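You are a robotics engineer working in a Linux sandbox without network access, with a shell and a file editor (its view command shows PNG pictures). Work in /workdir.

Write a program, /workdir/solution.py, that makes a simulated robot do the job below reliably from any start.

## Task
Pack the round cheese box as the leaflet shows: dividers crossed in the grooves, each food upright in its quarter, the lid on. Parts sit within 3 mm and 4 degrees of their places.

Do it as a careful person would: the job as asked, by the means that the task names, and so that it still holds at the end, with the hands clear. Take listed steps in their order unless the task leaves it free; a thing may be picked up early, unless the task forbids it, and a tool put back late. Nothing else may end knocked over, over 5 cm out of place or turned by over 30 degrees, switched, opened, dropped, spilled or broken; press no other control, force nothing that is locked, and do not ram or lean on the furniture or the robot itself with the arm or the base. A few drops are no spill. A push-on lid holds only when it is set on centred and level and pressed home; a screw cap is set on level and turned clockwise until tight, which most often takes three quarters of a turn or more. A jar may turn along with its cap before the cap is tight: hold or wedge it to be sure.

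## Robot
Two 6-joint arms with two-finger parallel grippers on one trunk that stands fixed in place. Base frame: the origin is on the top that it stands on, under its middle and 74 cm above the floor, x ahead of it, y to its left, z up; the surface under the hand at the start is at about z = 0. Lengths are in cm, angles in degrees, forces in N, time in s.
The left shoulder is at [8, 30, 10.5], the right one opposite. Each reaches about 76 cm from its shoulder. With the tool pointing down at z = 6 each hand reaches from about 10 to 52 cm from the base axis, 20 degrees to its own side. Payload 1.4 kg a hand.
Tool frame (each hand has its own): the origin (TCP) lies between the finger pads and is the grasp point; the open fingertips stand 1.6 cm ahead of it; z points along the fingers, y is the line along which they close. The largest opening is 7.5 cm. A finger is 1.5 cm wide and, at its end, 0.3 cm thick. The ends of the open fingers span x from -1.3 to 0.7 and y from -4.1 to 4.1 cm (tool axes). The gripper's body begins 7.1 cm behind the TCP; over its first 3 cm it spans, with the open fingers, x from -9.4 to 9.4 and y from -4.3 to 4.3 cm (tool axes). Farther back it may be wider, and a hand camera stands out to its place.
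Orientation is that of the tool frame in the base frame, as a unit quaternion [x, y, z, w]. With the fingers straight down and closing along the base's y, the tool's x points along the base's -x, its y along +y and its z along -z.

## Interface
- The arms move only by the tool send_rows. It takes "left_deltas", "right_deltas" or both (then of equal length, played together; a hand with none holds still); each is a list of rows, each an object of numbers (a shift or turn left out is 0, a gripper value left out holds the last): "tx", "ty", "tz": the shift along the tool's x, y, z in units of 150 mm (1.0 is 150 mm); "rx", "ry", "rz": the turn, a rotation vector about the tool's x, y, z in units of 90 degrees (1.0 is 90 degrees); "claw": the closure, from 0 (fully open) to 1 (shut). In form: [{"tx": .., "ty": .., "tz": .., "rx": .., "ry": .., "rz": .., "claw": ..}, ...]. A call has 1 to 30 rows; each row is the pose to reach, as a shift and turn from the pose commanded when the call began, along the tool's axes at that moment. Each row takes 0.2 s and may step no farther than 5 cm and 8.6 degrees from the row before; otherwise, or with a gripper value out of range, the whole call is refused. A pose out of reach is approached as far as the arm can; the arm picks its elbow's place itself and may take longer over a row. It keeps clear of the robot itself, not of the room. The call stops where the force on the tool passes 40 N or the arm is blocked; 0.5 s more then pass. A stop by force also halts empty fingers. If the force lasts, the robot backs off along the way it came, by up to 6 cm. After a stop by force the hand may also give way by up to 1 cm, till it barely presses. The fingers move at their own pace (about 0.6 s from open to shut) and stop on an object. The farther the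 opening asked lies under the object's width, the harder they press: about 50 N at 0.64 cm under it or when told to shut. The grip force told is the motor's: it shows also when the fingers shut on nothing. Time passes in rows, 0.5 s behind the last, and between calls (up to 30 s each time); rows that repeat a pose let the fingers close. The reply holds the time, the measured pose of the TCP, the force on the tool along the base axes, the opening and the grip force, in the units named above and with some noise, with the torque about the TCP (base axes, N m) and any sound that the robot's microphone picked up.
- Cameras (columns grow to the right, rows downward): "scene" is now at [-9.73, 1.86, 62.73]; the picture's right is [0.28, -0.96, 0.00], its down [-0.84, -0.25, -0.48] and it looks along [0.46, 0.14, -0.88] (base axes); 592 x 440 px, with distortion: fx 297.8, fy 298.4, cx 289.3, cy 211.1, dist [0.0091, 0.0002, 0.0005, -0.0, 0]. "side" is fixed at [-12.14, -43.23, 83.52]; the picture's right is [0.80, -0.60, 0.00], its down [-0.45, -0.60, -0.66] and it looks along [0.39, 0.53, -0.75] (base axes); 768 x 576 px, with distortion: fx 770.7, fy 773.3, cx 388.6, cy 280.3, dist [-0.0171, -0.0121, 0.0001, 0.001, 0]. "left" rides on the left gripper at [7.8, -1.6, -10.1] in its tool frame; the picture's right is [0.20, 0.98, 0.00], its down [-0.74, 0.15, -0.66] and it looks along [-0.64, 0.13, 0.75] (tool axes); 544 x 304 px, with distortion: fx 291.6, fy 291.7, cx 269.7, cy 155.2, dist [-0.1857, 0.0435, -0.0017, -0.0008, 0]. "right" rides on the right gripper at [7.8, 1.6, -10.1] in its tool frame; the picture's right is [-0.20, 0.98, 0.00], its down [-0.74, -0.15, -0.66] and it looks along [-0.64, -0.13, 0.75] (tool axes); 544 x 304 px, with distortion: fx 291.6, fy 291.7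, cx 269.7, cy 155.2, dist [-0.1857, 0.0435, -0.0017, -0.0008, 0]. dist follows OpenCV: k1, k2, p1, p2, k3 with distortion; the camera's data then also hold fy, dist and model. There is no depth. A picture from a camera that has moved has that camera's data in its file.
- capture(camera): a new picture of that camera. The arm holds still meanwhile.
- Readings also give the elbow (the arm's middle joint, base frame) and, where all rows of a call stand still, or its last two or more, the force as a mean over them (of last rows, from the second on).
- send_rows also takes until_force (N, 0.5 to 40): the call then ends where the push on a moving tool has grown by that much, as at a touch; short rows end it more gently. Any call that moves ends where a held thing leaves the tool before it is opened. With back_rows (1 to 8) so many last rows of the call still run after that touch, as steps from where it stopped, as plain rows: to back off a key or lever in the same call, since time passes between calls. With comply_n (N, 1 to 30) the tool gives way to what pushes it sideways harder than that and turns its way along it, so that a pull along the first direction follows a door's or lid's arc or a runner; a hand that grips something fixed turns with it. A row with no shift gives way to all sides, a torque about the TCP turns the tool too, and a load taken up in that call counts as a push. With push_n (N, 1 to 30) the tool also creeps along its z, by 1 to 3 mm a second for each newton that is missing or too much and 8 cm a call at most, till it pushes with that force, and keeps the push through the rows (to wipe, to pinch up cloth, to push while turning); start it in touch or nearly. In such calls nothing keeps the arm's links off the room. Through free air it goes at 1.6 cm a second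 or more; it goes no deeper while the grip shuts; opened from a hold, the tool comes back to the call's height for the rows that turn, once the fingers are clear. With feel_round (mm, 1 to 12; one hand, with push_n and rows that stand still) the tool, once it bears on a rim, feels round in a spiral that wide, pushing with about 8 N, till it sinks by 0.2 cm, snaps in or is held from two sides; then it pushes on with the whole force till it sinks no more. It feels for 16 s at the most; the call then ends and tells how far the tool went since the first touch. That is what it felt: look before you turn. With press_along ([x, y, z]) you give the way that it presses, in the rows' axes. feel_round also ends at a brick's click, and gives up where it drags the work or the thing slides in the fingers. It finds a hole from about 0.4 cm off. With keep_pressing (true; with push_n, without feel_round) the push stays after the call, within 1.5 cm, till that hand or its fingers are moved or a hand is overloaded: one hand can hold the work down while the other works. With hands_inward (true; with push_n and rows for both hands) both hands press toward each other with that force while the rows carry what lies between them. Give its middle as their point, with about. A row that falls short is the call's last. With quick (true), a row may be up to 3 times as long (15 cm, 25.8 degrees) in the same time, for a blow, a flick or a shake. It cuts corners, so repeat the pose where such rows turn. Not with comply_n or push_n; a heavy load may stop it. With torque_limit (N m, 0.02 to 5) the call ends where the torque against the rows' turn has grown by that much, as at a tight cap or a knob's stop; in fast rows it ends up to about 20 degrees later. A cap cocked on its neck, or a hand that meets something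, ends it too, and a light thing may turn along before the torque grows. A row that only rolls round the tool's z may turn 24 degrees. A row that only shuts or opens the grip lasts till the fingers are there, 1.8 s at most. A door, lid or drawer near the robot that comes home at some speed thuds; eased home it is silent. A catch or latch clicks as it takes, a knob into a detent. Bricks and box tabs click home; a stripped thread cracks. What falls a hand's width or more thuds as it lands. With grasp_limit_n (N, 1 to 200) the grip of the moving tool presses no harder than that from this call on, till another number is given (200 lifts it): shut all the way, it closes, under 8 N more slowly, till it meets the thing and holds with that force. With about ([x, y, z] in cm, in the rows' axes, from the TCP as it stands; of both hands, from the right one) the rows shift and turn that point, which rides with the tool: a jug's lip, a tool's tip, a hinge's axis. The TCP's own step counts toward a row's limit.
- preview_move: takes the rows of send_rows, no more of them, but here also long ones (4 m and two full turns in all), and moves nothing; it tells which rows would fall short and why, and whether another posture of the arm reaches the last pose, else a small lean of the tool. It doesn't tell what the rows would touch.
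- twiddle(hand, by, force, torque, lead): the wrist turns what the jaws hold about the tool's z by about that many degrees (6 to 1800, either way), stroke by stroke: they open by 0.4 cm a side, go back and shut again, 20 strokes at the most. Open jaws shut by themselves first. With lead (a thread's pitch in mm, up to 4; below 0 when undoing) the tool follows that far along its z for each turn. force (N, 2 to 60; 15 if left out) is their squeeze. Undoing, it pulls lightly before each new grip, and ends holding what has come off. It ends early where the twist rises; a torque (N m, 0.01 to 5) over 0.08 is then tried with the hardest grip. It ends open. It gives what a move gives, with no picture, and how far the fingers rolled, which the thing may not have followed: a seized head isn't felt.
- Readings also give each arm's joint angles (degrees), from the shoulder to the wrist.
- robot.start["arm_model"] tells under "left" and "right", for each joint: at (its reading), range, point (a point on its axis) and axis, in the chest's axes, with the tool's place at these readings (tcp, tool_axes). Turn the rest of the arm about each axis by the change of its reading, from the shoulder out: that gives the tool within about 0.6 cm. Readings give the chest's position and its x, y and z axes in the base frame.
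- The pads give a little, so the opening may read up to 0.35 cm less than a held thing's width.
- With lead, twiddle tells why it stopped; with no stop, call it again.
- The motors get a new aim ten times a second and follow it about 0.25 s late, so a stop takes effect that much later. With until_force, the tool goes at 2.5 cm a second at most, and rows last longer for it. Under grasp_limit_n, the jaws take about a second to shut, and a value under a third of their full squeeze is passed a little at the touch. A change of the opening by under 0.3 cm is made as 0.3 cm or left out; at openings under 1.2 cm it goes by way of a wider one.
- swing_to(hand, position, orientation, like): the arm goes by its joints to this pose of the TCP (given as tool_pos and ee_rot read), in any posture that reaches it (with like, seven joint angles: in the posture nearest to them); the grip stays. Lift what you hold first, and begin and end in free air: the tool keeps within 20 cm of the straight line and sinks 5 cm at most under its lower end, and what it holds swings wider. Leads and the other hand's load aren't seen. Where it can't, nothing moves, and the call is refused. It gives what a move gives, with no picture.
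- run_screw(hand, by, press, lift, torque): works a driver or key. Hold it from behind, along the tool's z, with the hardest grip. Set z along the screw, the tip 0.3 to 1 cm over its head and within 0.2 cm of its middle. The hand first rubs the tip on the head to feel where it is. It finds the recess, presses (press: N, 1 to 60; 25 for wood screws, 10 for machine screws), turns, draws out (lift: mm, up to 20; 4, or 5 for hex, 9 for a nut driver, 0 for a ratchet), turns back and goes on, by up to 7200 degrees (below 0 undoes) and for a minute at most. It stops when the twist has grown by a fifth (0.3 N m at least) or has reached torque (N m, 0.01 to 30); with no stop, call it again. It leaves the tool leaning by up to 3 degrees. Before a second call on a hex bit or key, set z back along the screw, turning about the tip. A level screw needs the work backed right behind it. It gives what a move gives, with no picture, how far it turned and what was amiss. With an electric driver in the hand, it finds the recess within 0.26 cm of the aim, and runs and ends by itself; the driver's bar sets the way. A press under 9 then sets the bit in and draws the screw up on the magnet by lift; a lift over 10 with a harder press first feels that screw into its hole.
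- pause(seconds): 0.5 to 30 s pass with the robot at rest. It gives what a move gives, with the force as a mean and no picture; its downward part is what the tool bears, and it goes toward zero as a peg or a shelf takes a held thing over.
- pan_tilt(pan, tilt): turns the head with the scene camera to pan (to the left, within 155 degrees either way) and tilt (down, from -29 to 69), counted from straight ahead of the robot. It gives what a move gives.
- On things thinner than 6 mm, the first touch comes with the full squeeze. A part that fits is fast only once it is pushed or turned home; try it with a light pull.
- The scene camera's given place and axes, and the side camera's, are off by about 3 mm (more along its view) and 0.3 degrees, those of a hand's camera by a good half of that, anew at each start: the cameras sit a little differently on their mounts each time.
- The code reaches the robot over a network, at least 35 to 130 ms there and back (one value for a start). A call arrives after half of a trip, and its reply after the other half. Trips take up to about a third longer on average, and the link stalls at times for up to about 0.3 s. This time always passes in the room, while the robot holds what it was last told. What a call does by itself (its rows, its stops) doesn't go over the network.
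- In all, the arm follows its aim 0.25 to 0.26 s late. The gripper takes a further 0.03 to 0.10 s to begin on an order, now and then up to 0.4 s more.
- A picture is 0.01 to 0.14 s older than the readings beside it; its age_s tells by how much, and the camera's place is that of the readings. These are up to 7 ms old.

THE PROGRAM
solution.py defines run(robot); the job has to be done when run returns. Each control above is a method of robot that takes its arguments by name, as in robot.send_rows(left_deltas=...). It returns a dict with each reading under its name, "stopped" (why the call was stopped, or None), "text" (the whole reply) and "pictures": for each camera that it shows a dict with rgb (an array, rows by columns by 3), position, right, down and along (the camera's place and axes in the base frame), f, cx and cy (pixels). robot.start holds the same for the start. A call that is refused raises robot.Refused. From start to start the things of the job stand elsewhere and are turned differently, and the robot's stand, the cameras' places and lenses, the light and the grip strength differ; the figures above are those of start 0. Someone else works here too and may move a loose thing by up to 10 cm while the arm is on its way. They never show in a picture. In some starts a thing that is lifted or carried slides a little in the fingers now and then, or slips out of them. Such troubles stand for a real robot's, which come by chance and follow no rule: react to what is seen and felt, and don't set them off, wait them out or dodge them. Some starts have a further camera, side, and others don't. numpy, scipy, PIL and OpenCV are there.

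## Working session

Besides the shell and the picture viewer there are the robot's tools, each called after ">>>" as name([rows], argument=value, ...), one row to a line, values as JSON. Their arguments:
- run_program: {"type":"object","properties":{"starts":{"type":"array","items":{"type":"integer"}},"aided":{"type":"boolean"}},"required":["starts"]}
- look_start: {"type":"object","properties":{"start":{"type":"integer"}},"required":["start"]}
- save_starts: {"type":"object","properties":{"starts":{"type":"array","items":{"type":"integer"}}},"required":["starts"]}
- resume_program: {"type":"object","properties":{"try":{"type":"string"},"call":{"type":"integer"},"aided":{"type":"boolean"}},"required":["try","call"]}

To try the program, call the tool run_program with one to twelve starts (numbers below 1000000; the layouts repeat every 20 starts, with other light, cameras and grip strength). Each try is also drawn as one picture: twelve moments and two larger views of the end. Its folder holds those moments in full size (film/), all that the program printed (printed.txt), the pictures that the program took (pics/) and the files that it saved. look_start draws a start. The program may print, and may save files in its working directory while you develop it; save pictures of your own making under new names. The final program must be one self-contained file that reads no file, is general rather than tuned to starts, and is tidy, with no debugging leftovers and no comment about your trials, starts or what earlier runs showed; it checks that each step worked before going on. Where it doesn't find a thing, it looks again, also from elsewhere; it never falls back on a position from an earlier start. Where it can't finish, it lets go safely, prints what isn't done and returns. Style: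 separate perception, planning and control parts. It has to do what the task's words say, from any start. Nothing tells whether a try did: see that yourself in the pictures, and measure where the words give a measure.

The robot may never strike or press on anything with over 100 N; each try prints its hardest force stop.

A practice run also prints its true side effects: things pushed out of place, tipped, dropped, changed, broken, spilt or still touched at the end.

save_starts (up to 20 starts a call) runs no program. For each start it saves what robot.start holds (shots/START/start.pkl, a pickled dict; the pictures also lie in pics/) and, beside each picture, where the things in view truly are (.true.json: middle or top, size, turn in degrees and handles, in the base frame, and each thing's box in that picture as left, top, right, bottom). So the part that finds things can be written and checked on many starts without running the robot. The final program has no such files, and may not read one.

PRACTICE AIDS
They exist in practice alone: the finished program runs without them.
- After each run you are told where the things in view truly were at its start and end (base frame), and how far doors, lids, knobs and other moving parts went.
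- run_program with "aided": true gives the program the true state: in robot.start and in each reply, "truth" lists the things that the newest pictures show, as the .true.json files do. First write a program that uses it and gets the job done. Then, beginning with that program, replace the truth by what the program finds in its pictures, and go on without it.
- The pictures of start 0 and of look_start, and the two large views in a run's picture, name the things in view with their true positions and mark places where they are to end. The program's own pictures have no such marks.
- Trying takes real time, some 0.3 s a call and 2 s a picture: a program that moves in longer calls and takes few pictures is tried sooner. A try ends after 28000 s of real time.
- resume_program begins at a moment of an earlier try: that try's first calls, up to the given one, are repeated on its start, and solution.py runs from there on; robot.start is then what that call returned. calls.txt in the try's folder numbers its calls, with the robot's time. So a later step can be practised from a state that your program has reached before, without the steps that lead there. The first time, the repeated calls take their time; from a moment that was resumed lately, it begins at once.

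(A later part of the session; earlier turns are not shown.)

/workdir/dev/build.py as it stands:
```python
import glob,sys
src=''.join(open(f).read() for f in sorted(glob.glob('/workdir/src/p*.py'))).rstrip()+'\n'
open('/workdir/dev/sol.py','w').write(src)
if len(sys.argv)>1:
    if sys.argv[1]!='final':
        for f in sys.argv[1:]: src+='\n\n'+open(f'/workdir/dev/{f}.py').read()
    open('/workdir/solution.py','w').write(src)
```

```bash
cd /workdir; sed -n 1,350p src/p2*.py
```

```text
# ======================================================================================
# Perception: finding a shape in one picture
# ======================================================================================

TONE_MIX = np.array([[0.3, 1, 0], [0.55, -1, 1], [0.15, 0, -1]], np.float32)
GAMMA = 2.4

Fit = namedtuple("Fit", "pose information pull edges_seen edges_found colour")


class View:
    """One picture, with its lens and a mask of the pixels that the robot itself doesn't cover."""

    def __init__(self, camera, picture):
        self.camera, self.read_pose = camera, read_camera(picture)
        self.pose = self.read_pose  # until the belief has corrected it
        self.focal = np.array([picture["f"], picture.get("fy", picture["f"])])
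        self.centre = np.array([picture["cx"], picture["cy"]])
        self.distortion = picture.get("dist", np.zeros(5))
        rgb = picture["rgb"].astype(np.float32)
        self.light = cv2.GaussianBlur(((rgb + 14) / 128) ** GAMMA, (0, 0), 0.6)
        tone = np.log(cv2.GaussianBlur(rgb, (0, 0), 0.6) + 20) @ TONE_MIX
        wood = tone[::4, ::4][(tone[::4, ::4] > (4.2, 0.1, 0.2)).all(-1)]
        self.tone = tone - (np.median(wood, 0) if len(wood) > 200 else np.float32((5.0, 0.2, 0.3)))
        self.burnt = cv2.blur((rgb[..., [1, 0, 1]] > 246).astype(np.float32), (3, 3))
        self.free = np.zeros(rgb.shape[:2], np.uint8)
        self.free[2:-2, 2:-2] = 1

    def project(self, T, points):
        q = apply(T, points)
        depth = np.maximum(q[..., 2], 0.5)
        x, y = q[..., 0] / depth, q[..., 1] / depth
        k1, k2, p1, p2, k3 = self.distortion
        r2 = np.minimum(x * x + y * y, 4)
        k = 1 + r2 * (k1 + r2 * (k2 + r2 * k3))
        return np.stack([x * k + 2 * p1 * x * y + p2 * (r2 + 2 * x * x),
                         y * k + p1 * (r2 + 2 * y * y) + 2 * p2 * x * y], -1) * self.focal + self.centre

    @staticmethod
    def sample(image, pixels, mode=cv2.INTER_LINEAR):
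        flat = pixels.reshape(-1, 2).astype(np.float32)
        rows = np.resize(flat, (len(flat) // 1024 + 1, 1024, 2))
        values = cv2.remap(image, rows, None, mode).reshape((-1,) + image.shape[2:])
        return values[:len(flat)].reshape(pixels.shape[:-1] + image.shape[2:])

    def shows(self, pixels):
        return self.sample(self.free, pixels, cv2.INTER_NEAREST) > 0

    def hide(self, T, points, margin=4):
        """Mask the convex hull of the points, if they lie before the camera."""
        if apply(T, points)[:, 2].min() > 0.5:
            hull = cv2.convexHull(np.round(self.project(T, points)).astype(np.int32))
            cv2.fillConvexPoly(self.free, hull, 0)
            cv2.polylines(self.free, [hull], True, 0, 2 * margin)

    def looks(self, thing, T):
        """The edges and patches of the thing at the pose T in the camera's frame."""
        return tuple(thing.looks(invert(T)[:3, 3], (self.pose @ T)[2, :3]))

    def normals(self, T, edges):
        """Where the edges lie in the picture, and the unit vectors across them."""
        pixels = self.project(T, edges[:, :3])
        along = self.project(T, edges[:, :3] + 0.01 * edges[:, 3:6]) - pixels
        across = self.project(T, edges[:, :3] + 0.01 * edges[:, 6:9]) - pixels
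        normal = unit(along[..., ::-1] * (-1, 1))
        return pixels, normal * np.where(dot(normal, across) < 0, -1, 1)[..., None]


def edge_strength(step, change):
    return np.where(change.any(-1), dot(step, change), np.linalg.norm(step, axis=-1))


def mean_seen(values, seen, unseen=0.25):
    """The mean over the last axis, drawn towards a middling value where little is seen."""
    weights = np.where(seen, 1, 0.35)
    return (np.where(seen, values, unseen) * weights).sum(-1) / np.maximum(weights.sum(-1), 1e-6)


def edge_score(view, T, edges, span, clear=True):
    pixels, normal = view.normals(T, edges)
    step = view.sample(view.tone, pixels + span * normal) - view.sample(view.tone, pixels - span * normal)
    return mean_seen(np.clip(edge_strength(step, edges[:, 9:]) / 0.2, -0.5, 1), view.shows(pixels) & clear)


def colour_match(view, T, patches):
    pixels = view.project(T, patches[:, :3])
    off = (view.sample(view.tone, pixels) - patches[:, 3:6]) / patches[:, 6:]
    off = np.where((off < 0) & (view.sample(view.burnt, pixels) > 0.3), 0, off)
    return np.exp(-dot(off, off) / 4), view.shows(pixels)


def thinned(rows, count):
    return rows[::max(1, round(len(rows) / count))]


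def match_edges(view, T, edges, reach):
    """Look across each edge for the nearest clear step of tone; gives pixels, normals and weights."""
    pixels, normal = view.normals(T, edges)
    offsets = np.arange(-reach - 1.5, reach + 1.6, 0.5)
    line = pixels[:, None] + offsets[:, None] * normal[:, None]
    light = sum(view.sample(view.light, line + k * normal[:, None, ::-1] * (-1, 1)) for k in (-1.2, 0, 1.2))
    profile = light / (light.mean(1, keepdims=True) + 1e-4) @ TONE_MIX / GAMMA
    strength = edge_strength(profile[:, 4:] - profile[:, :-4], edges[:, None, 9:])
    before, at, after, offsets = strength[:, :-2], strength[:, 1:-1], strength[:, 2:], offsets[3:-3]
    peaks = (at >= before) & (at > after) & view.shows(line[:, 3:-3])
    appeal = peaks * np.sqrt(np.maximum(at, 0)) * np.exp(-0.5 * (offsets / reach) ** 2)
    best = np.arange(len(edges)), appeal.argmax(1)
    shift = offsets[best[1]] + 0.25 * (before - after)[best] / np.minimum((before - 2 * at + after)[best], -1e-6)
    weight = np.clip((at[best] - 0.025) / 0.08, 0, 1) * (appeal[best] > 0)
    return pixels + (shift * (weight > 0))[:, None] * normal, normal, weight


class Search:
    """Finds a thing near its expected pose in the camera's frame.

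    spread is the covariance of that pose, as a twist in the thing's frame. unblocked tells
    which of some points in that frame no other thing hides.
    """

    def __init__(self, view, thing, expected, spread, unblocked):
        self.view, self.thing, self.unblocked = view, thing, unblocked
        self.expected, self.spread, self.root = expected, spread, np.linalg.cholesky(spread)
        points = view.looks(thing, expected)[0][:, :3]
        pixels = view.project(self.pose_at(np.vstack([np.zeros(6), self.root.T])), points)
        self.in_view = view.shows(pixels[0])
        self.in_view[self.in_view] = unblocked(points[self.in_view])
        self.blur = np.sqrt(np.median(((pixels[1:] - pixels[0]) ** 2).sum((0, 2))))  # in pixels

    def pose_at(self, x):
        return self.expected @ twist(x)

    def model(self, T):
        return [rows[self.unblocked(rows[:, :3])] for rows in self.view.looks(self.thing, T)]

    def rough(self, random):
        """A likely twist, by sampling ever closer round the best poses so far."""
        edges, patches = self.model(self.expected)
        edges, root, blur = thinned(edges, 90), self.root, self.blur
        best, step = np.zeros((1, 6)), 1.4
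        while step * blur > 2.5:
            draws = best[random.integers(len(best), size=700)] + step * random.standard_normal((700, 6))
            draws = np.vstack([best, draws])
            T = self.pose_at(draws @ root.T)
            score = (edge_score(self.view, T, edges, np.clip(step * blur / 5, 1.5, 4))
                     + 0.6 * mean_seen(*colour_match(self.view, T, patches)) - 0.004 * dot(draws, draws))
            best, step = draws[np.argsort(-score)[:12]], step * 0.45
        return root @ best[0]

    def refine(self, x):
        """Fit the edges robustly, starting from the twist x."""
        view, prior = self.view, np.linalg.inv(self.spread)
        for reach in (5, 4, 3, 2, 2):
            edges, patches = self.model(self.pose_at(x))
            edges = edges[view.shows(view.project(self.pose_at(x), edges[:, :3]))]
            if len(edges) < 12:
                return None
            target, normal, weight = match_edges(view, self.pose_at(x), edges, reach)
            nudged = self.pose_at(x) @ twist(np.vstack([np.zeros(6), 1e-3 * np.eye(6)]))
            offsets = dot(view.project(nudged, edges[:, :3]) - target, normal)
            residual, J, step = offsets[0], (offsets[1:] - offsets[0]).T / 1e-3, np.zeros(6)
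            for scale in np.geomspace(reach, max(0.6, reach / 5), 8):
                weighted = J.T * weight / (1 + ((residual + J @ step) / scale) ** 2) ** 2 / max(1, scale) ** 2
                step = -np.linalg.solve(weighted @ J + prior, weighted @ residual + prior @ x)
            x, residual = untwist(twist(x) @ twist(step)), residual + J @ step
        match, seen = colour_match(view, self.pose_at(x), patches)
        return Fit(self.pose_at(x), weighted @ J, -weighted @ residual, len(edges),
                   np.mean(np.minimum(2 * weight, 1) * (np.abs(residual) < 1)),
                   match[seen].mean() if seen.sum() > 2 else np.nan)

    def run(self, random, least_share=0.3):
        """The best fit, or None if too little of the thing is in view to judge."""
        if self.in_view.sum() < 16 or self.in_view.mean() < least_share:
            return None
        unmoved = self.refine(np.zeros(6))
        moved = [self.refine(x) for x in (self.rough(random), self.rough(random)) if x.any()]
        return max(filter(None, [unmoved, *moved]), default=None,
                   key=lambda fit: fit_merit(fit) + 0.04 * (fit is unmoved))


def fit_merit(fit):
    return fit.edges_found + 0.5 * np.nan_to_num(fit.colour, nan=0.4)


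def is_sound(fit):
    return fit is not None and fit.edges_found > 0.45 and not fit.colour < 0.3


def scan(view, thing, posture, spots, count):
    """The likeliest of the spots for the thing to rest on, as level poses."""
    world, eye = invert(view.pose), view.pose[:3, 3]
    spots = spots[view.shows(view.project(world, spots + Z))]
    if not len(spots):
        return []
    away = pose(about(Z, heading(spots - eye) - 90), spots)
    typical_eye = np.median(apply(invert(away), eye[None]), 0)
    shortlist = []
    for turn in pose(about(Z, np.array(posture.yaws))):
        edges, patches = thing.looks(apply(invert(turn @ posture.pose), typical_eye)[0], posture.pose[2, :3])
        T = world @ away @ turn @ posture.pose
        colour = mean_seen(*colour_match(view, T, patches), unseen=0.1)
        keep = np.argsort(-colour)[:3000 // len(posture.yaws)]
        span = max(1.6, 0.25 * view.focal[0] / np.linalg.norm(typical_eye))
        shortlist.append((away[keep] @ turn, colour[keep] + edge_score(view, T[keep], thinned(edges, 80), span)))
    T, scores = map(np.concatenate, zip(*shortlist))
    T, found = T[np.argsort(-scores)], []
    while len(T) and len(found) < count:
        found.append(T[0])
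        apart = np.linalg.norm(T[:, :3, 3] - T[0, :3, 3], axis=1) > 2.5
        T = T[apart | (T[:, :3, 0] @ T[0, :3, 0] < 0.5)]
    return found


def find_table_end(view):
    """The y at which the table ends on the right, where a wall may stand."""
    x, y = np.meshgrid(np.arange(20, 56, 2), np.arange(-43, -75, -0.5), indexing="ij")
    pixels = view.project(invert(view.pose), np.stack([x, y, 0 * x], -1))
    wood = (np.abs(view.sample(view.tone, pixels)[..., 1:]) < (0.07, 0.12)).all(-1) & view.shows(pixels)
    return np.percentile(np.where(wood, y, y.max()).min(1), 15)


def find_trays(view):
    """The trays on the table, and their bare spots as rows of x, y and free radius."""
    cell = 0.5
    x, y = np.meshgrid(np.arange(0, 60, cell), np.arange(-50, 80, cell), indexing="ij")
    pixels = view.project(invert(view.pose), np.stack([x, y, 0 * x + Tray.rim_height], -1))
    tone = view.sample(view.tone, pixels)
    blue = ((tone[..., 1] < -0.15) & (tone[..., 2] < -0.2) & view.shows(pixels)).astype(np.uint8)
    count, labels = cv2.connectedComponents(cv2.morphologyEx(blue, cv2.MORPH_OPEN, np.ones((2, 2), np.uint8)))
    trays = [Tray(np.c_[x[labels == k], y[labels == k]]) for k in range(1, count) if (labels == k).sum() > 240]
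    room = cv2.distanceTransform(blue, cv2.DIST_L2, 5) * cell
    return trays, np.stack([x, y, room], -1)[room > 0]


# ======================================================================================
# Perception: the belief about where everything truly is
# ======================================================================================

FREE = np.inf
MOVED = 2.0  # a thing that is seen farther than this from its place has been moved
NUDGED = np.array([0.5, 0.5, 0, 0, 0, 2])        # how far a resting thing may have been pushed, in level axes
WEDGED = np.array([0.03, 0.03, 0.3, 1, 1, 0.2])  # how far a divider or the lid may stand proud of its seat
SLIPPED = np.array([0.2, 0, 0.6, 0, 5, 0])       # how far a held thing may have slid, in the tool's axes


class Belief:
    """An extended Kalman filter over the things' poses and the errors of the arms and cameras.

    The arms' readings are off by degrees, so each picture of a thing also calibrates the arm
    that took it. A thing's pose is kept relative to its carrier: the table (None), the box or
    a hand. Methods that take x work on a stack of states, which gives their derivatives.
    """

    PLAY = np.array([0.08, 0.08, 0.1, 0.15, 0.25, 0.25])  # joint errors that change as the arm moves

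    def __init__(self, start, linkages):
        self.linkages = linkages
        self.mean, self.cov, self.slots = np.zeros(0), np.zeros((0, 0)), {}
        self.carrier, self.anchor, self.lost, self.dropped = {}, {}, set(), set()
        self.seen_at = {}     # where each thing was last seen
        self.lost_along = {}  # points on the way from there to where it was missed, until it is held again
        self.trays, self.racks = [], []
        self.table_end = find_table_end(View("right", start["pictures"]["right"]))
        self.reading = {hand: read_tool(start, hand) for hand in HANDS}
        self.opening = {hand: start[hand + "_grip_width"] for hand in HANDS}
        self.head = read_camera(start["pictures"]["scene"])
        self.reset("scene", [0.3, 0.3, 0.5, 0.3, 0.3, 0.3])
        for hand in HANDS:
            self.reset((hand, "offset"), [1, 1, 1.2, 2, 3, 3.5])
            self.reset((hand, "flex"), [0.01, 0.1, 0.15, 0.4, 0.6, 0.3], [0, 0.1, 0.2, 0.6, 1, 0.5])
            self.reset((hand, "play"), self.PLAY)
            self.reset((hand, "shift"), [1, 1, 1])
            self.reset((hand, "mount"), [0.17, 0.17, 0.2, 0.2, 0.2, 0.2])

    @contextmanager
    def supposing(self):
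        """Whatever is changed within this block is undone at its end."""
        saved = {name: copy(value) for name, value in vars(self).items()}
        try:
            yield
        finally:
            vars(self).update(saved)

    def reset(self, key, sigma, mean=0.0):
        if key not in self.slots:
            self.slots[key] = slice(len(self.mean), len(self.mean) + len(sigma))
            self.mean, self.cov = np.pad(self.mean, (0, len(sigma))), np.pad(self.cov, (0, len(sigma)))
        slot = self.slots[key]
        self.mean[slot], self.cov[slot], self.cov[:, slot] = mean, 0, 0
        self.loosen(key, sigma)

    def loosen(self, key, sigma):
        self.cov[self.slots[key], self.slots[key]] += np.diag(np.square(sigma))

    def spread(self, thing, sigma):
        """As a covariance in the thing's frame, errors given in the axes of its hand, or else in level axes."""
        T = self.place(thing)
        if self.carrier[thing] in HANDS:
            frame = invert(T) @ self.tool(self.carrier[thing])
        else:
            frame = invert(T) @ pose(p=thing.middle(T))
        root = untwist(frame @ twist(1e-3 * np.diag(sigma)) @ invert(frame)) / 1e-3
        return root.T @ root

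    def unsettle(self, thing, sigma):
        self.cov[self.slots[thing], self.slots[thing]] += self.spread(thing, sigma)

    def value(self, key, x):
        return (self.mean if x is None else x)[..., self.slots[key]]

    def note_reading(self, hand, reading):
        step = untwist(invert(self.reading[hand]) @ reading)
        kept = np.exp(-(np.linalg.norm(step[:3]) + np.linalg.norm(step[3:]) / 3) / 12)
        slot = self.slots[hand, "play"]
        self.mean[slot] *= kept
        self.cov[slot] *= kept
        self.cov[:, slot] *= kept
        self.loosen((hand, "play"), self.PLAY * np.sqrt(1 - kept ** 2))
        self.reading[hand] = reading

    def tool(self, hand, x=None, reading=None):
        """The true pose of the tool."""
        T = self.reading[hand] if reading is None else reading
        errors = (self.value((hand, "offset"), x) + self.value((hand, "play"), x)
                  + self.value((hand, "flex"), x) * self.linkages[hand].gravity(T))
        return pose(p=self.value((hand, "shift"), x)) @ self.linkages[hand].turned(T, errors)

    def reading_for(self, hand, target, rounds=4):
        """What the arm reads when its tool truly is at the target."""
        reading = target
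        for _ in range(rounds):
            reading = reading @ invert(self.tool(hand, reading=reading)) @ target
        return reading

    def camera(self, name, x=None):
        if name == "scene":
            return self.head @ twist(self.value("scene", x))
        return self.tool(name, x) @ self.linkages[name].mount @ twist(self.value((name, "mount"), x))

    def place(self, item, x=None):
        """The true pose of the table (None), a hand or a thing."""
        if item is None:
            return np.eye(4)
        if item in HANDS:
            return self.tool(item, x)
        return self.place(self.carrier[item], x) @ self.anchor[item] @ twist(self.value(item, x))

    def middle(self, thing):
        return thing.middle(self.place(thing))

    def relative(self, item, to, x=None):
```

```bash
cd /workdir; sed -n 351,700p src/p2*.py
```

```text
        return invert(self.place(to, x)) @ self.place(item, x)

    def seen_by(self, camera, thing):
        """The thing's pose in the camera's frame, as a function of x."""
        return lambda x: invert(self.camera(camera, x)) @ self.place(thing, x)

    def things(self):
        """The things whose places are known."""
        return [thing for thing, carrier in self.carrier.items() if not {thing, carrier} & self.lost]

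    def load(self, hand):
        return next((thing for thing in self.things() if self.carrier[thing] == hand), None)

    def distance(self, points, ignore=()):
        """From the points to the nearest thing, or to the table."""
        return np.minimum.reduce([points[..., 2] + 0.3] + [thing.distance(apply(invert(self.place(thing)), points))
                                                           for thing in self.things() if thing not in ignore])

    def put(self, thing, T, sigma, carrier=None):
        """Begin anew with the thing at the pose T on its carrier."""
        self.anchor[thing], self.carrier[thing] = T, carrier
        self.reset(thing, sigma)
        self.lost.discard(thing)

    def forget(self, thing):
        """The thing, and so what it carries, has to be searched for."""
        if self.carrier.get(thing) in HANDS:
            self.hand_over(thing, None)
            self.dropped.add(thing)
        middle = self.middle(thing)
        self.lost_along.setdefault(thing, np.linspace(self.seen_at.get(thing, middle), middle, 8))
        self.lost.add(thing)

    def hand_over(self, thing, carrier, sigma=np.zeros(6), turn=np.eye(4)):
        """The thing moves with the carrier from now on; its frame is turned and then trusted to sigma."""
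        anchor, J = self.linearise(lambda x: self.relative(thing, carrier, x) @ turn)
        change = np.eye(len(self.mean))
        change[self.slots[thing]] = J
        self.cov = change @ self.cov @ change.T
        self.carrier[thing], self.anchor[thing], self.mean[self.slots[thing]] = carrier, anchor, 0
        self.unsettle(thing, sigma)

    def linearise(self, function):
        T = function(self.mean + np.vstack([0 * self.mean, 1e-4 * np.eye(len(self.mean))]))
        return T[0], untwist(invert(T[0]) @ T[1:]).T / 1e-4

    def fuse(self, function, measured, information, pull=np.zeros(6), noise=np.zeros((6, 6))):
        """Take in a measurement of the pose function(x), given in information form."""
        before = self.mean
        for _ in range(3):
            T, J = self.linearise(lambda x: invert(measured) @ function(x))
            error = untwist(T) + J @ (before - self.mean)
            gain = self.cov @ J.T @ np.linalg.inv(np.eye(6) + information @ (J @ self.cov @ J.T + noise))
            self.mean = before + gain @ (pull - information @ error)
        self.cov = self.cov - gain @ information @ J @ self.cov
        self.cov = (self.cov + self.cov.T) / 2

    def constrain(self, thing, to, measured, sigma, frame=np.eye(4)):
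        """Take in that a frame on the thing has this pose relative to a carrier; sigma may be infinite."""
        self.fuse(lambda x: self.relative(thing, to, x) @ frame, measured, np.diag(np.array(sigma, float) ** -2))


class Vision:
    """Takes pictures and feeds what they show into the belief."""

    def __init__(self, robot, belief):
        self.robot, self.belief = robot, belief
        self.random = np.random.default_rng(0)
        self.bare = np.zeros((0, 3))
        self.tried = {}  # for each lost part, the points at which it seemed to be, and how much each now counts against

    def capture(self, camera):
        return self.view(camera, self.robot.capture(camera=camera)["pictures"][camera])

    def overview(self):
        """A picture from the head, from which the trays are mapped."""
        view = self.capture("scene")
        self.belief.trays, self.bare = find_trays(view)
        return view

    def spots(self, thing, near=np.zeros(3), within=np.inf):
        """Where the thing may rest: on the table and its trays or, after a fall, on top of the box."""
        x, y = grid(np.arange(4, 60, 0.6), np.arange(-42, 72, 0.6))
        spots = np.c_[x, y, 0 * x + TRAY_FLOOR / 2][np.hypot(x - near[0], y - near[1]) < within]
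        for box in self.belief.carrier:
            if isinstance(box, Box) and thing in self.belief.dropped:
                over = np.linalg.norm(spots - self.belief.place(box)[:3, 3], axis=1) < box.radius
                spots = np.vstack([spots, spots[over] + box.rib_top * Z])
        return spots

    def bare_spots(self, part):
        """Spots on the trays with room for the part to stand."""
        return self.bare[self.bare[:, 2] > part.radius + 0.8] * (1, 1, 0) + TRAY_FLOOR * Z

    def view(self, camera, picture):
        belief, view = self.belief, View(camera, picture)
        if camera in HANDS:
            belief.note_reading(camera, view.read_pose @ invert(belief.linkages[camera].mount))
        else:
            belief.head = view.read_pose
        view.pose = belief.camera(camera)
        world = invert(view.pose)
        for hand in HANDS:
            T = world @ belief.tool(hand)
            for finger in finger_corners(FINGER[:, 0], belief.opening[hand]):
                for sections in zip(finger, finger[1:]):
                    view.hide(T, np.vstack(sections), 5 if hand == camera else 3)
            view.hide(T, PALM)
            centres, radii = belief.linkages[hand].balls(belief.tool(hand))
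            shown = radii > (4 if hand == camera else 1)
            for centre, radius in zip(apply(world, centres)[shown], radii[shown]):
                view.hide(pose(p=centre), spokes(12) * radius * 0.9, 1)
        return view

    def unblocked(self, view, thing, T):
        """A test for points of the thing at the true pose T: does no other thing hide them?"""
        belief, eye = self.belief, view.pose[:3, 3]
        others = [(other, invert(belief.place(other))) for other in belief.things()
                  if other is not thing and not isinstance(other, Leaflet)]

        def test(points):
            clear = np.ones(len(points), bool)
            for other, frame in others:
                start, middle = apply(frame @ T, points), other.height / 2 * Z
                sight, reach = apply(frame, eye[None]) - start, np.hypot(other.radius, other.height / 2)
                nearest = dot(middle - start, unit(sight))[:, None]
                close = np.linalg.norm(start + nearest * unit(sight) - middle, axis=1) < reach
                steps = np.clip(nearest + np.arange(-reach, reach, 0.3), 0.5, np.linalg.norm(sight, axis=1)[:, None])
                rays = start[close, None] + steps[close, :, None] * unit(sight)[close, None]
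                clear[close] &= other.distance(rays).min(1) > 0.08
            return clear
        return test

    def noise(self, view, thing, T):
        """Covariance of a fit's error from small faults in the model and the lens, and from a grip's squash."""
        eye = invert(T)[:3, 3]
        distance = np.linalg.norm(eye)
        bias = 0.01 + 0.15 * distance / view.focal[0] + 0.03 * (self.belief.carrier[thing] in HANDS)
        noise = np.diag([1.5 * bias] * 3 + [np.degrees(bias / thing.radius)] * 3) ** 2
        noise[:3, :3] += np.outer(eye, eye) * (bias / thing.radius) ** 2
        return noise

    def search(self, view, thing, doubt=np.zeros(6)):
        belief = self.belief
        expected, J = belief.linearise(belief.seen_by(view.camera, thing))
        spread = J @ belief.cov @ J.T + self.noise(view, thing, expected) + belief.spread(thing, doubt)
        return Search(view, thing, expected, spread, self.unblocked(view, thing, belief.place(thing)))

    def observe(self, view, thing, doubt=np.zeros(6)):
        """Update the belief from the picture. True: seen; False: not there; None: out of view.

        doubt is how far the thing may have shifted unnoticed; it counts only if the picture says so.
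        """
        belief, search = self.belief, self.search(view, thing, doubt)
        if belief.carrier[thing] in HANDS:
            fit = search.run(self.random, 0)
        else:
            in_passing = not doubt.any() and search.blur > 5
            fit = search.run(self.random, 0.75 if in_passing else min(0.3, search.blur / 40))
        if fit is None:
            return None
        off = untwist(invert(search.expected) @ fit.pose)

        def surprise(spread):
            return off @ np.linalg.solve(np.eye(6) + fit.information @ spread, fit.information @ off)

        if not is_sound(fit) or surprise(search.spread) > 40:
            return False
        if surprise(search.spread - belief.spread(thing, doubt)) > surprise(search.spread) + 10:
            belief.unsettle(thing, doubt)
        belief.fuse(belief.seen_by(view.camera, thing), fit.pose, fit.information, fit.pull,
                    self.noise(view, thing, fit.pose))
        view.pose, belief.seen_at[thing] = belief.camera(view.camera), belief.middle(thing)
        return True

    def ground(self, thing, T):
        """The height of what the thing at the pose T rests on, and how well that is known."""
        inset = max((tray.inset(thing.middle(T)[None])[0] for tray in self.belief.trays), default=0)
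        if inset < -1 or not isinstance(thing, Part):
            return 0, 0.02
        return (TRAY_FLOOR, 0.03) if inset > 1 else (TRAY_FLOOR / 2, TRAY_FLOOR / 2)

    def assume(self, thing, T):
        """Believe that the thing stands level on the ground, at about the pose T."""
        belief, (z, z_sigma) = self.belief, self.ground(thing, T)
        yaw, yaw_sigma = heading(T[:, 0]), 4 if thing.symmetry else 0.01
        if isinstance(thing, Box):
            yaw = heading(belief.place(thing)[:, 0]) if thing in belief.carrier else -90
        belief.put(thing, pose(about(Z, yaw), (*T[:2, 3], z)), [0.6, 0.6, z_sigma, 0.1, 0.1, yaw_sigma])

    def is_plausible(self, view, thing):
        """It stands clear of the other things and, if it is a divider, shows its notch on the right edge."""
        if isinstance(thing, Divider) and self.notch_sign(view, thing) < 0.04:
            return False
        return self.belief.distance(self.belief.middle(thing)[None], [thing])[0] > 0.3 * thing.height

    def discover(self, view, thing, spots):
        """Look for the thing standing on any of the spots where no known thing does; False if it isn't there."""
        belief, options = self.belief, []
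        count = 12 if isinstance(thing, Divider) else 5
        for T in scan(self.without_twins(view, thing), thing, thing.postures()[0], spots, count):
            with belief.supposing():
                self.assume(thing, T)
                fit = self.search(view, thing).run(self.random)
                if is_sound(fit):
                    self.assume(thing, view.pose @ fit.pose)
                    if self.is_plausible(view, thing):
                        options.append(fit)
        if options:
            self.assume(thing, view.pose @ max(options, key=fit_merit).pose)
            self.observe(view, thing, NUDGED / 10)
        return bool(options)

    def intrudes(self, view, food, point):
        """Whether the picture shows the food standing near the point instead of at its own place."""
        before = self.belief.middle(food)
        with self.belief.supposing():
            return (not self.observe(view, food) and self.discover(view, food, self.spots(food, point, 9))
                    and np.linalg.norm(self.belief.middle(food) - before) > MOVED)

    def agreement(self, views, part, T, moves, blur):
        """How well the pictures, and the room that there is, agree with the part being at T after each of the moves."""
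        scores = []
        for view in views:
            seen_at, unblocked = invert(view.pose) @ T, self.unblocked(view, part, T)
            edges, patches = view.looks(part, seen_at)
            edges, span = thinned(edges, 50), np.clip(blur * view.focal[0] / np.linalg.norm(seen_at[:3, 3]), 1.5, 8)
            match, seen = colour_match(view, seen_at @ moves, patches)
            scores.append(edge_score(view, seen_at @ moves, edges, span, unblocked(edges[:, :3]))
                          + np.minimum(mean_seen(match, seen & unblocked(patches[:, :3])), 0.65))
        room = self.room(part, T, moves)
        return np.mean(scores, 0) + 0.5 * np.minimum(room + 0.1, 0) - 0.1 * part.stands * np.maximum(room - 0.4, 0)

    def room(self, part, T, moves):
        """The gap from the part to the ground and the other things: negative if it cuts in, positive if it hovers."""
        body = np.vstack([part.hull(), part.height / 2 * Z])
        points, (z, z_sigma) = apply(T @ moves, body), self.ground(part, T)
        gaps = np.minimum(self.belief.distance(points, [part]), points[..., 2] - z + z_sigma)
        return (gaps + np.minimum(part.distance(body), 0)).min(-1)

    def odds(self, part, T):
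        """What speaks for poses besides the pictures. A part that has toppled points away from where it was."""
        middle, axis = part.middle(T), T[..., :3, 2]
        ways = (middle[:, None] - self.belief.lost_along.get(part, self.belief.middle(part))) * (1, 1, 0)
        way = ways[np.arange(len(ways)), np.linalg.norm(ways, axis=-1).argmin(1)]
        at_rest = np.abs(wrap(np.degrees(np.arccos(np.clip(axis[..., 2], -1, 1))), 90)) < 5
        errors = sum(weight * (np.linalg.norm(spot - middle, axis=-1) < 3) for spot, weight in self.tried.get(part, ()))
        return 0.03 * (at_rest + dot(unit(way) + Z, axis)) - 0.008 * np.linalg.norm(way, axis=-1) - errors

    def without_twins(self, view, thing):
        """The view, with the known things of this kind masked."""
        view, kind = copy(view), Food if isinstance(thing, Food) else type(thing)
        view.free = view.free.copy()
        for other in self.belief.things():
            if isinstance(other, kind) and other is not thing:
                view.hide(invert(view.pose) @ self.belief.place(other), other.hull(), 1)
        return view

    def adopt(self, view, part, T):
        """Believe that the part is at about T, if the picture bears that out."""
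        def try_out():
            if isinstance(part, Food) and tilt_of(T) < 6 and T[2, 3] < 1:
                self.assume(part, T)
            else:
                self.belief.put(part, T, 0.3 * part.wobble())
            return self.observe(view, part, NUDGED / 10)

        with self.belief.supposing():
            seen = try_out()
        return seen and try_out()

    def sharpen(self, views, part, poses, rounds):
        """Improve the poses by sampling round them; each round is a step in cm, and how many to keep, best first."""
        middle = pose(p=part.height / 2 * Z)
        for step, kept in rounds:
            options = []
            for T in poses:
                draws = np.vstack([np.zeros(6), self.random.standard_normal((250 if step else 0, 6))])
                moves = middle @ twist(step * draws * part.wobble()) @ invert(middle)
                scores = self.agreement(views, part, T, moves, step / 2 or 0.6) + self.odds(part, T @ moves)
                options.append((scores.max(), T @ moves[scores.argmax()]))
            poses = [T for _, T in sorted(options, key=lambda option: -option[0])[:kept]]
        return poses

    def locate(self, views, part, spots):
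        """The pose of a part that may lie or lean in any way near the spots; None if nothing there is like it."""
        views = [self.without_twins(view, part) for view in views]
        poses = [T @ posture.pose for view in views for posture in part.postures()
                 for T in scan(view, part, posture, spots, max(2, 6 // len(views)))]
        if not poses:
            return None
        poses = self.sharpen(views, part, poses, ((0.0, 16), (1.0, 12), (0.7, 8), (0.5, 6), (0.35, 4), (0.22, 3)))
        poses += part.lookalikes(poses[0])
        best, = self.sharpen(views, part, poses, ((0.3, 16), (0.2, 8), (0.14, 3), (0.08, 1)))
        return best if self.agreement(views, part, best, np.eye(4), 0.04) > 1.1 else None

    def notch_sign(self, view, divider):
        """Positive if the picture shows a gap in that half of the divider where its notch should be."""
        T = invert(view.pose) @ self.belief.place(divider)
        x, z = np.meshgrid(np.r_[-1.4, 1.4, np.arange(-0.4, 0.5, 0.1)], (0.6, 1.1, 1.6, 2.8, 3.3, 3.8))
        pixels = view.project(T, np.stack([x, 0 * x, z], -1))
        tone = view.sample(view.tone, pixels)
        gap = np.linalg.norm(tone[:, 2:] - tone[:, :2].mean(1, keepdims=True), axis=-1)
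        squareness = abs(unit(invert(T)[:3, 3])[1]) * view.shows(pixels).all()
        return (gap[3:].mean(0).max() - gap[:3].mean(0).max()) * squareness * (1 if divider.notch_up else -1)

    def find_notch(self, views, divider):
        """Turn a divider's frame end over end, if its notch is on the other edge."""
        if sum(self.notch_sign(view, divider) for view in views) < 0:
            self.belief.hand_over(divider, None, turn=pose(about(Y, 180), divider.height * Z))

    def lay_flat(self, divider):
        """A divider that seems to lie nearly flat on the ground does so."""
        T = self.belief.place(divider)
        z, z_sigma = self.ground(divider, T)
        if apply(T, divider.hull())[:, 2].max() < z + divider.width + 0.5:
            face = pose(about(Z, heading(T[:, 0])) @ about(X, 90 * np.sign(T[2, 1])), T[:3, 3])
            face[2, 3] = z + divider.width / 2
            self.belief.constrain(divider, None, face, [FREE, z_sigma, FREE, 0.2, FREE, 0.1])

    def find_grooves(self, view, box, doubt):
        """Take in how the box is turned, which is known to doubt degrees; False if the picture doesn't tell.

        Every angle is tried, since a fit from a roughly known camera may take a rib for its neighbour.
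        """
        belief, box.grooves_known = self.belief, False
        if not self.observe(view, box, NUDGED):
            return False
        T = invert(view.pose) @ belief.place(box)
        options = []
        for yaw in np.arange(-45, 45, 0.5):
            turned = T @ pose(about(Z, yaw))
            edges = box.groove_edges(invert(turned)[:3, 3])
            pixels, normal = view.normals(turned, edges)
            step = view.sample(view.tone, pixels + 1.5 * normal) - view.sample(view.tone, pixels - 1.5 * normal)
            options.append(((np.clip(edge_strength(step, edges[:, 9:]), -0.3, 0.3) * view.shows(pixels)).sum(), yaw))
        support, yaw = max(options)
        if support > np.median(options, 0)[0] + 4:
            belief.unsettle(box, np.r_[0, 0, 0, 0, 0, doubt])
            belief.fuse(belief.seen_by(view.camera, box), T @ pose(about(Z, yaw)), np.diag([0, 0, 0, 0, 0, 1.0]))
            belief.hand_over(box, None)
            box.grooves_known = True
        return box.grooves_known
```

```bash
cd /workdir/dev; cat t1.py; echo ------; cat t2.py; echo ------; cat rp.py; echo -----; cat x12.py; echo ----; cat harness.py
```

```text
from sol import *
import rp
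job,o=rp.state('038_start166',84)
B=job.belief;P=job.planner
for h in HANDS: B.note_reading(h,read_tool(o,h));B.opening[h]=o[h+'_grip_width']
hand='left';L=P.linkages[hand];arm=job.arms[hand]
print('left',B.tool(hand)[:3,3].round(1),np.round(tool_angles(B.tool(hand))),L.solve(B.reading[hand])[0].round(),'right',B.tool('right')[:3,3].round(1))
start=arm.aim;end=arm.aim_for(P.rest_pose(hand));turns=L.solve(end)[0]-L.solve(start)[0];s=np.linspace(0,1,31)
R=L.turned(start,np.outer(s,turns));T=B.tool(hand,reading=R)
np.set_printoptions(linewidth=220,precision=1,suppress=True)
print('clear',P.clearance(hand,T,7.5));print('arm',P.arm_gap(hand,T,B.tool('right')));print('slack',L.slack(R));print('self',L.self_gap(R));print(T[::3,:3,3].T, turns)
print(P.shortfall(hand,R))
------
import le,sys,numpy as np
from sol import *
for e in sys.argv[1:]:
    J,vs,p,spots,t=le.load(f'/tmp/le/038_start{e}.pkl');B,V=J.belief,J.vision
    T=V.locate(vs,p,spots);I=np.eye(4)[None]
    def rep(n,T): print(e,n,p.middle(T).round(1),T[:3,2].round(2),'agree %.2f %.2f odds %.2f room %.2f'%(V.agreement(vs,p,T,I,.04)[0],V.agreement(vs,p,T,I,.15)[0],V.odds(p,T[None])[0],V.room(p,T,I)[0]),[round(float(V.agreement([v],p,T,I,.04)[0]),2) for v in vs])
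    rep('found',T)
    for a in (0,90):
        R=about(Z,t['yaw']+a)@about(Y,t['tilt']);T=pose(R,t['centre'])@pose(p=-p.height/2*Z)
        T,=V.sharpen(vs,p,[T],((.3,1),(.2,1),(.14,1),(.08,1)));rep('true ',T)
------
"state(run, call): job (with the CURRENT code's classes) just before that call, and the log"
import pickle,os,numpy as np,sol
class Stop(BaseException): pass
def _raw(run,upto):
    log=pickle.load(open(f'/workdir/runs/{run}/log.pkl','rb'))
    src=open(f'/workdir/runs/{run}/solution.py').read();code=src.split('# ---------------- dev harness')[0]
    ns={'_L':lambda *a:0,'_sn':lambda t:t.name,'_v':lambda *a:'','_Dev':type('D',(),{'log':log})};exec(code,ns)
    if "open('log.pkl','wb'))" in src: exec(src.split("open('log.pkl','wb'))")[1],ns)
    class R:
        start=log[0][2];i=0
        class Refused(Exception): pass
        def __getattr__(s,n):
            def g(**k):
                if R.i+1>=upto or R.i+1>=len(log): raise Stop
                R.i+=1;assert log[R.i][0]==n,(R.i,n,log[R.i][0]);return log[R.i][2]
            return g
    ns['print']=lambda *a:0
    job=ns['_Dev'].job=ns['Job'](R())
    try: job.run()
    except Stop: pass
    return job,log
def state(run,call):
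    fn=f'/tmp/st_{run}_{call}.pkl'
    if not os.path.exists(fn):
        job,log=_raw(run,call)
        for o in [job,job.belief,job.vision,job.planner,job.box,job.leaflet,*job.parts,*job.arms.values(),*job.belief.linkages.values(),*getattr(job.belief,"trays",[]),*getattr(job.belief,"racks",[])]:
            o.__class__=getattr(sol,type(o).__name__)
            if hasattr(o,'robot'): o.robot=None
        pickle.dump((job,log[call][2]),open(fn,'wb'))
    job,o=pickle.load(open(fn,'rb'))
    for old,new in zip(job.parts,sol.leaflet_steps()): vars(old).update(vars(new))
    return job,o
def draw(view,B,V,thing,rgb,name=None,im=None):
    import cv2
    im=cv2.resize(rgb[...,::-1],None,fx=1.5,fy=1.5,interpolation=cv2.INTER_CUBIC) if im is None else im
    e=V.search(view,thing);q=view.project(e.expected,e.model(e.expected)[0][:,:3])
    for a in q[view.shows(q)]: cv2.circle(im,tuple(np.round((a+.5)*1.5-.5).astype(int)),1,(255,0,255),-1)
    if name: cv2.imwrite(name,im)
    return im
-----
# sabotage: drop foods over the box (toppling or at random), and misplace others
def _drop(arm,part):
    B=arm.belief;_L('SABOTAGE',_sn(part),_v(B.middle(part)),_v(B.place(part)[:3,2]))
    arm.open(arm.span+.7);arm.send(arm.aim[None]);arm.send(np.array([arm.aim]*4),0)
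    raise Setback('the held thing left the tool (sabotage)')
def _plan(J):
    if not hasattr(J,'_todo'):
        J._rnd=r=np.random.default_rng(int(abs(J.belief.reading['left'][0,3])*1000))
        J._todo=dict(zip([J.foods[k] for k in r.permutation(4)],['tilt','over','off','off']))
    return J._todo
_ca=Job.carry
def _ca2(J,part,goal,*also):
    _ca(J,part,goal,*also);B=J.belief;arm=J.holder(part);hand=arm.hand;what=_plan(J).get(part) if also else None
    if what in ('tilt','over'):
        del J._todo[part];r=J._rnd
        for _ in range(400):
            T=arm.pose;mid=B.middle(part)
            if what=='tilt': T=pose(p=mid+r.normal(0,(.4,.4,0))-1.5*Z)@pose(about(level(r.uniform(0,360)),r.uniform(55,80)))@pose(p=-mid)@T
            else: T=pose(p=level(r.uniform(0,360))*r.uniform(1.2,3.5))@T
            if J.planner.freedom(hand,T)>.3 and J.planner.clearance(hand,T,5)>.6: arm.slide(T);break
        _drop(arm,part)
Job.carry=_ca2
_sf=Job.set_food
def _sf2(J,food,turn):
    if _plan(J).get(food)=='off':
        del J._todo[food];turn=pose(p=level(J._rnd.uniform(0,360))*J._rnd.uniform(.25,.5))@turn;_L('MISPLACED',_sn(food))
    _sf(J,food,turn)
Job.set_food=_sf2
----
# ---------------- dev harness (not part of the final program)
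import pickle, time, traceback, functools
TN={'box':'round cheese box','divider with its notch up':'notched divider A','divider with its notch down':'notched divider B','cheddar':'waxed cheddar truckle','crackers':'cracker stack','goat cheese':'herb goat cheese','jar':'fig chutney jar','lid':'round box lid','leaflet':'picnic cheese box leaflet'}
def _sn(t): return {'divider with its notch up':'A','divider with its notch down':'B','goat cheese':'goat'}.get(t.name,t.name)
def _v(a,d=2): return '['+' '.join('%.*f'%(d,x) for x in a)+']'
def _T(T):
    return _v(T[:3,3])+'y%.1f p%.1f r%.1f'%tool_angles(T)
class _Dev:
    f=None;log=[];job=None;npic=0;im=None;truth={};depth=0;t=0;ncall=0
def _L(*a):
    print(' '*_Dev.depth+' '.join(map(str,a)),file=_Dev.f,flush=True)
class _Robot:
    def __init__(s,r):
        s.r=r;s.start=r.start;s.Refused=r.Refused;_Dev.log.append(('start',{},r.start));s.note(r.start)
    def note(s,o):
        _Dev.t=o.get('time',_Dev.t)
        if o.get('truth'):
            for x in o['truth']['things'] if isinstance(o['truth'],dict) else o['truth']:
                n=x['name']
                if n=='notched divider': n+=' A' if x['tilt']<90 else ' B'
                _Dev.truth[n]=x
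    def __getattr__(s,n):
        f=getattr(s.r,n)
        def g(**k):
            _Dev.ncall+=1
            try: o=f(**k)
            except s.Refused as e:
                _L('REFUSED',n,e);raise
            _Dev.log.append((n,k,o));s.note(o)
            if n=='send_rows':
                h='left' if 'left_deltas' in k else 'right';rows=k[h+'_deltas']
                extra=[l for l in o['text'].split('\n') if any(w in l for w in ('sound','heard','reach','short','thud','click'))]
                _L('#%d t%.0f'%(_Dev.ncall,o['time']),h[0],len(rows),'rows',{a:b for a,b in k.items() if 'deltas' not in a} or '',rows[0].get('claw',''),'rd',_T(read_tool(o,h)),'F',_v(o[h+'_wrist_force'],0),'w',o[h+'_grip_width'],o[h+'_finger_force'],o['stopped'] or '',extra or '')
            return o
        return g
def _flush():
    if _Dev.im is not None: cv2.imwrite('v%03d.jpg'%_Dev.npic,_Dev.im,[1,92]);_Dev.im=None
def _wrap(cls,name,after=None):
    f=getattr(cls,name)
    @functools.wraps(f)
    def g(s,*a,**k):
        _L('>',name,*[_sn(x) if isinstance(x,Thing) else x if isinstance(x,(str,float,int)) else _T(x) if getattr(x,'shape',0)==(4,4) else '%s %s'%(x.hand,_T(x.grip)) if isinstance(x,Grasp) else '' for x in a])
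        _Dev.depth+=1
        try: r=f(s,*a,**k)
        except Setback as e:
            if not hasattr(e,'told'): e.told=1;_L('SETBACK',e)
            raise
        finally: _Dev.depth-=1
        if after: after(s,r,*a)
        return r
    setattr(cls,name,g)
_view=Vision.view
def _view2(s,c,p):
    _flush();_Dev.npic+=1;v=_view(s,c,p);im=p['rgb'][...,::-1].copy();im[v.free==0]=im[v.free==0]//4*3
    _Dev.im=cv2.resize(im,None,fx=1.5,fy=1.5,interpolation=cv2.INTER_CUBIC);_L('PIC',_Dev.npic,c,'#%d'%_Dev.ncall);return v
Vision.view=_view2
_run=Search.run
def _run2(s,*a):
    _Dev.fit=(s,_run(s,*a));return _Dev.fit[1]
Search.run=_run2
def _true(t):
    x=_Dev.truth.get(TN[t.name])
    return x and (np.array(x['centre']),x['yaw'],x['tilt'])
def _rel(t):
    j=_Dev.job;B=j.belief
    if j.box not in B.carrier or t is j.leaflet or t not in B.carrier: return ''
    T=B.relative(t,j.box) if t is not j.box else B.place(t);c=apply(T,Z[None]*t.height/2)[0];s='est %s tilt%.1f'%(_v(c),tilt_of(T))+(' yaw%.1f'%heading(T[:,0]) if t.symmetry or t is j.box else '')
    a,b=_true(t),_true(j.box)
    if a and b:
        if t is j.box: s+=' TRUE %s yaw%s'%(_v(a[0],1),a[1])
        else: s+=' err %s tilt%s'%(_v(c-(a[0]-b[0]*(1,1,0))@B.place(j.box)[:3,:3]),a[2])
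    return s
_obs=Vision.observe
def _obs2(s,view,thing,doubt=np.zeros(6)):
    _Dev.fit=(None,None);r=_obs(s,view,thing,doubt);se,f=_Dev.fit
    if f is not None:
        e=se.model(f.pose)[0];q=view.project(f.pose,e[:,:3]);q=q[view.shows(q)]
        for a in q: cv2.circle(_Dev.im,tuple(np.round((a+.5)*1.5-.5).astype(int)),0 if r else 1,(0,255,0) if r else (0,0,255),-1)
        off=untwist(invert(se.expected)@f.pose)
        if doubt.any() or not r: _L('  obs',_sn(thing),'ok' if r else 'FAIL','n%d q%.2f c%.2f'%(f.edges_seen,f.edges_found,f.colour),'off',_v(off[:3]),_v(off[3:],1),_rel(thing))
    elif doubt.any(): _L('  obs',_sn(thing),'out of view')
    return r
Vision.observe=_obs2
def _found(name,k):
    f=getattr(Vision,name)
    def g(s,*a):
        r=f(s,*a);thing=a[1];view=a[0]
        if r:
            e=s.search(view,thing);q=view.project(e.expected,e.model(e.expected)[0][:,:3])
            for a in q[view.shows(q)]: cv2.circle(_Dev.im,tuple(np.round((a+.5)*1.5-.5).astype(int)),0,(255,0,255),-1)
        _L('  '+name.upper(),_sn(thing),r and _v(s.belief.middle(thing))+_v(s.belief.place(thing)[:3,2]),r and _rel(thing));return r
    setattr(Vision,name,g)
_found('discover',0);_found('adopt',0)
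_lo=Vision.locate
def _lo2(s,views,part,spots):
    T=_lo(s,views,part,spots)
    _L('  LOCATE',_sn(part),T is not None and _v(part.middle(T))+_v(T[:3,2])+' %.2f'%s.agreement(views,part,T,np.eye(4),.04));return T
Vision.locate=_lo2
_rt=Planner.route
def _rt2(s,hand,a,b,step):
    t0=time.process_time();T=_rt(s,hand,a,b,step);sh=s.shortfall(hand,np.concatenate([a[None],T]))
    if sh>.15 or time.process_time()-t0>.4: _L('ROUTE short %.2f cpu %.1f'%(sh,time.process_time()-t0))
    return T
Planner.route=_rt2
for _n in ('travel','slide','open','close','push','back_off'): _wrap(Arm,_n)
_wrap(Arm,'settle',lambda s,r,T,*a:_L('  settled',_v(s.pose[:3,3]-T[:3,3]),_v(untwist(invert(T)@s.pose)[3:],1)))
for _n in [n for n in vars(Job) if callable(getattr(Job,n)) and n not in ('__init__','look','expect','middle','tool_over','goal','misfit','run','is_packed','rest','face','missing','stands_loose','fits','seat','turn_for','vantages','check_hold','lift','is_in_box','transfer','holder','is_held_well','lid_is_on','find','next_part','leeway','read','way_in')]:
    _wrap(Job,_n,(lambda s,r,p,*a:(_L('PACKED',_sn(p),_v(s.misfit(p)),_rel(p)),_Dev.sum.append('%s %.2f/%.2f/%.1f'%(_sn(p)[:2],*s.misfit(p))))) if _n=='pack' else None)
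def run(robot):
    _Dev.f=open('dev.txt','w');_Dev.log=[];_Dev.sum=[];_Dev.joint=[];_Dev.npic=_Dev.ncall=_Dev.depth=0;_Dev.truth={};t0=time.process_time()
    try:
        _Dev.job=Job(_Robot(robot));_Dev.job.run()
    except Exception:
        _L(traceback.format_exc());print(traceback.format_exc()[-120:])
    finally:
        _flush();B=_Dev.job.belief
        for k in B.slots:
            if isinstance(k,tuple): _L(k,_v(B.value(k,None)))
        print(' '.join(_Dev.sum),'t%.0f cpu%.0f pics%d calls%d'%(_Dev.t,time.process_time()-t0,_Dev.npic,_Dev.ncall))
        pickle.dump(_Dev.log,open('log.pkl','wb'))
```

```bash
cd /workdir/dev; python build.py; python t1.py; grep -n "SETBACK\|^ *> \(place\|witness\|confirm\|let_go\|pack\)" ../runs/038_start166/dev.txt | head -20
```

```text
left [13.9 21.5 17.9] [-39.  40.   0.] [-69. -57. 111.  88.  18. -24.] right [26.8  9.9  8.6]
clear [6. 6. 6. 6. 6. 6. 6. 6. 6. 6. 6. 6. 6. 6. 6. 6. 6. 6. 6. 6. 6. 6. 6. 6. 6. 6. 6. 6. 6. 6. 6.]
arm [ 2.9  2.3  1.3 -0.2 -1.3 -1.6 -1.3  0.4  1.4  2.3  3.7  5.3  5.9  6.7  8.   9.6 11.5 12.9 12.6 12.4 12.4 12.6 12.9 13.4 13.4 13.4 13.4 13.4 13.4 13.4 13.4]
slack [14.  14.4 14.8 15.2 15.6 16.  16.4 16.7 17.1 17.5 17.9 18.3 18.7 19.1 19.5 19.9 20.3 20.7 21.1 21.5 21.9 22.3 22.7 23.1 23.5 23.9 24.3 24.7 23.3 17.4 11.5]
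self [ 2.   2.6  3.1  3.7  4.3  4.9  5.5  6.   6.5  6.9  7.4  7.9  8.3  8.8  9.3  9.8 10.3 10.8 11.3 11.6 12.  12.4 12.7 13.1 13.5 13.9 14.3 14.6 14.9 15.1 15.4]
[[13.9 17.2 21.  24.8 27.7 28.9 27.6 23.3 15.8  5.6 -6.5]
 [21.4 22.1 24.  27.5 32.9 39.9 48.  56.1 63.  67.4 68.2]
 [17.9 19.5 20.7 21.6 22.  22.1 21.6 20.7 19.2 17.3 14.9]] [177.9  77.8 -51.2 -11.9 -19.5  24.7]
4.613944270494222
66: > pack A
98:  > place_divider A [0.00 0.00 0.00]y-0.0 p0.0 r180.0
108:   > witness A
152:   > let_go A box
157:   > confirm right A
164: > pack B
194:  > place_divider B [0.00 0.00 0.00]y180.0 p0.0 r180.0
204:   > witness B
241:   > let_go B box
247:    SETBACK there is no clear route for the left hand
252:   SETBACK there is no clear route for the left hand
257:   SETBACK there is no clear route for the left hand
262:   SETBACK there is no clear route for the left hand
267:   SETBACK there is no clear route for the left hand
272:   SETBACK there is no clear route for the left hand
277:   SETBACK there is no clear route for the left hand
282:   SETBACK there is no clear route for the left hand
287:   SETBACK there is no clear route for the left hand
292:   SETBACK there is no clear route for the left hand
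297:   SETBACK there is no clear route for the left hand
```

```bash
cd /workdir/dev; cat ed.py; grep -h "ROUTE" ../runs/03[3-6]_*/dev.txt | awk '{print $3}' | sort -n | uniq -c | tail -30
```

```text
class F:
    def __init__(s,n):
        import glob
        s.p=glob.glob(f'/workdir/src/p{n}*.py')[0] if isinstance(n,int) else n;s.s=open(s.p).read()
    def rep(s,a,b):
        assert s.s.count(a)==1,(a,s.s.count(a));s.s=s.s.replace(a,b);s.save();return s
    def between(s,a,b,new):
        assert s.s.count(a)==1,(a,s.s.count(a))
        i=s.s.index(a);j=s.s.index(b,i+1) if b else len(s.s);s.s=s.s[:i]+new+s.s[j:];s.save();return s
    def save(s): open(s.p,'w').write(s.s)
      9 0.00
      1 0.01
      1 0.03
      1 0.04
      1 0.06
      1 0.07
      1 0.09
      1 0.13
      1 0.14
      1 0.15
      1 0.20
      1 0.29
      1 0.37
      1 0.55
```

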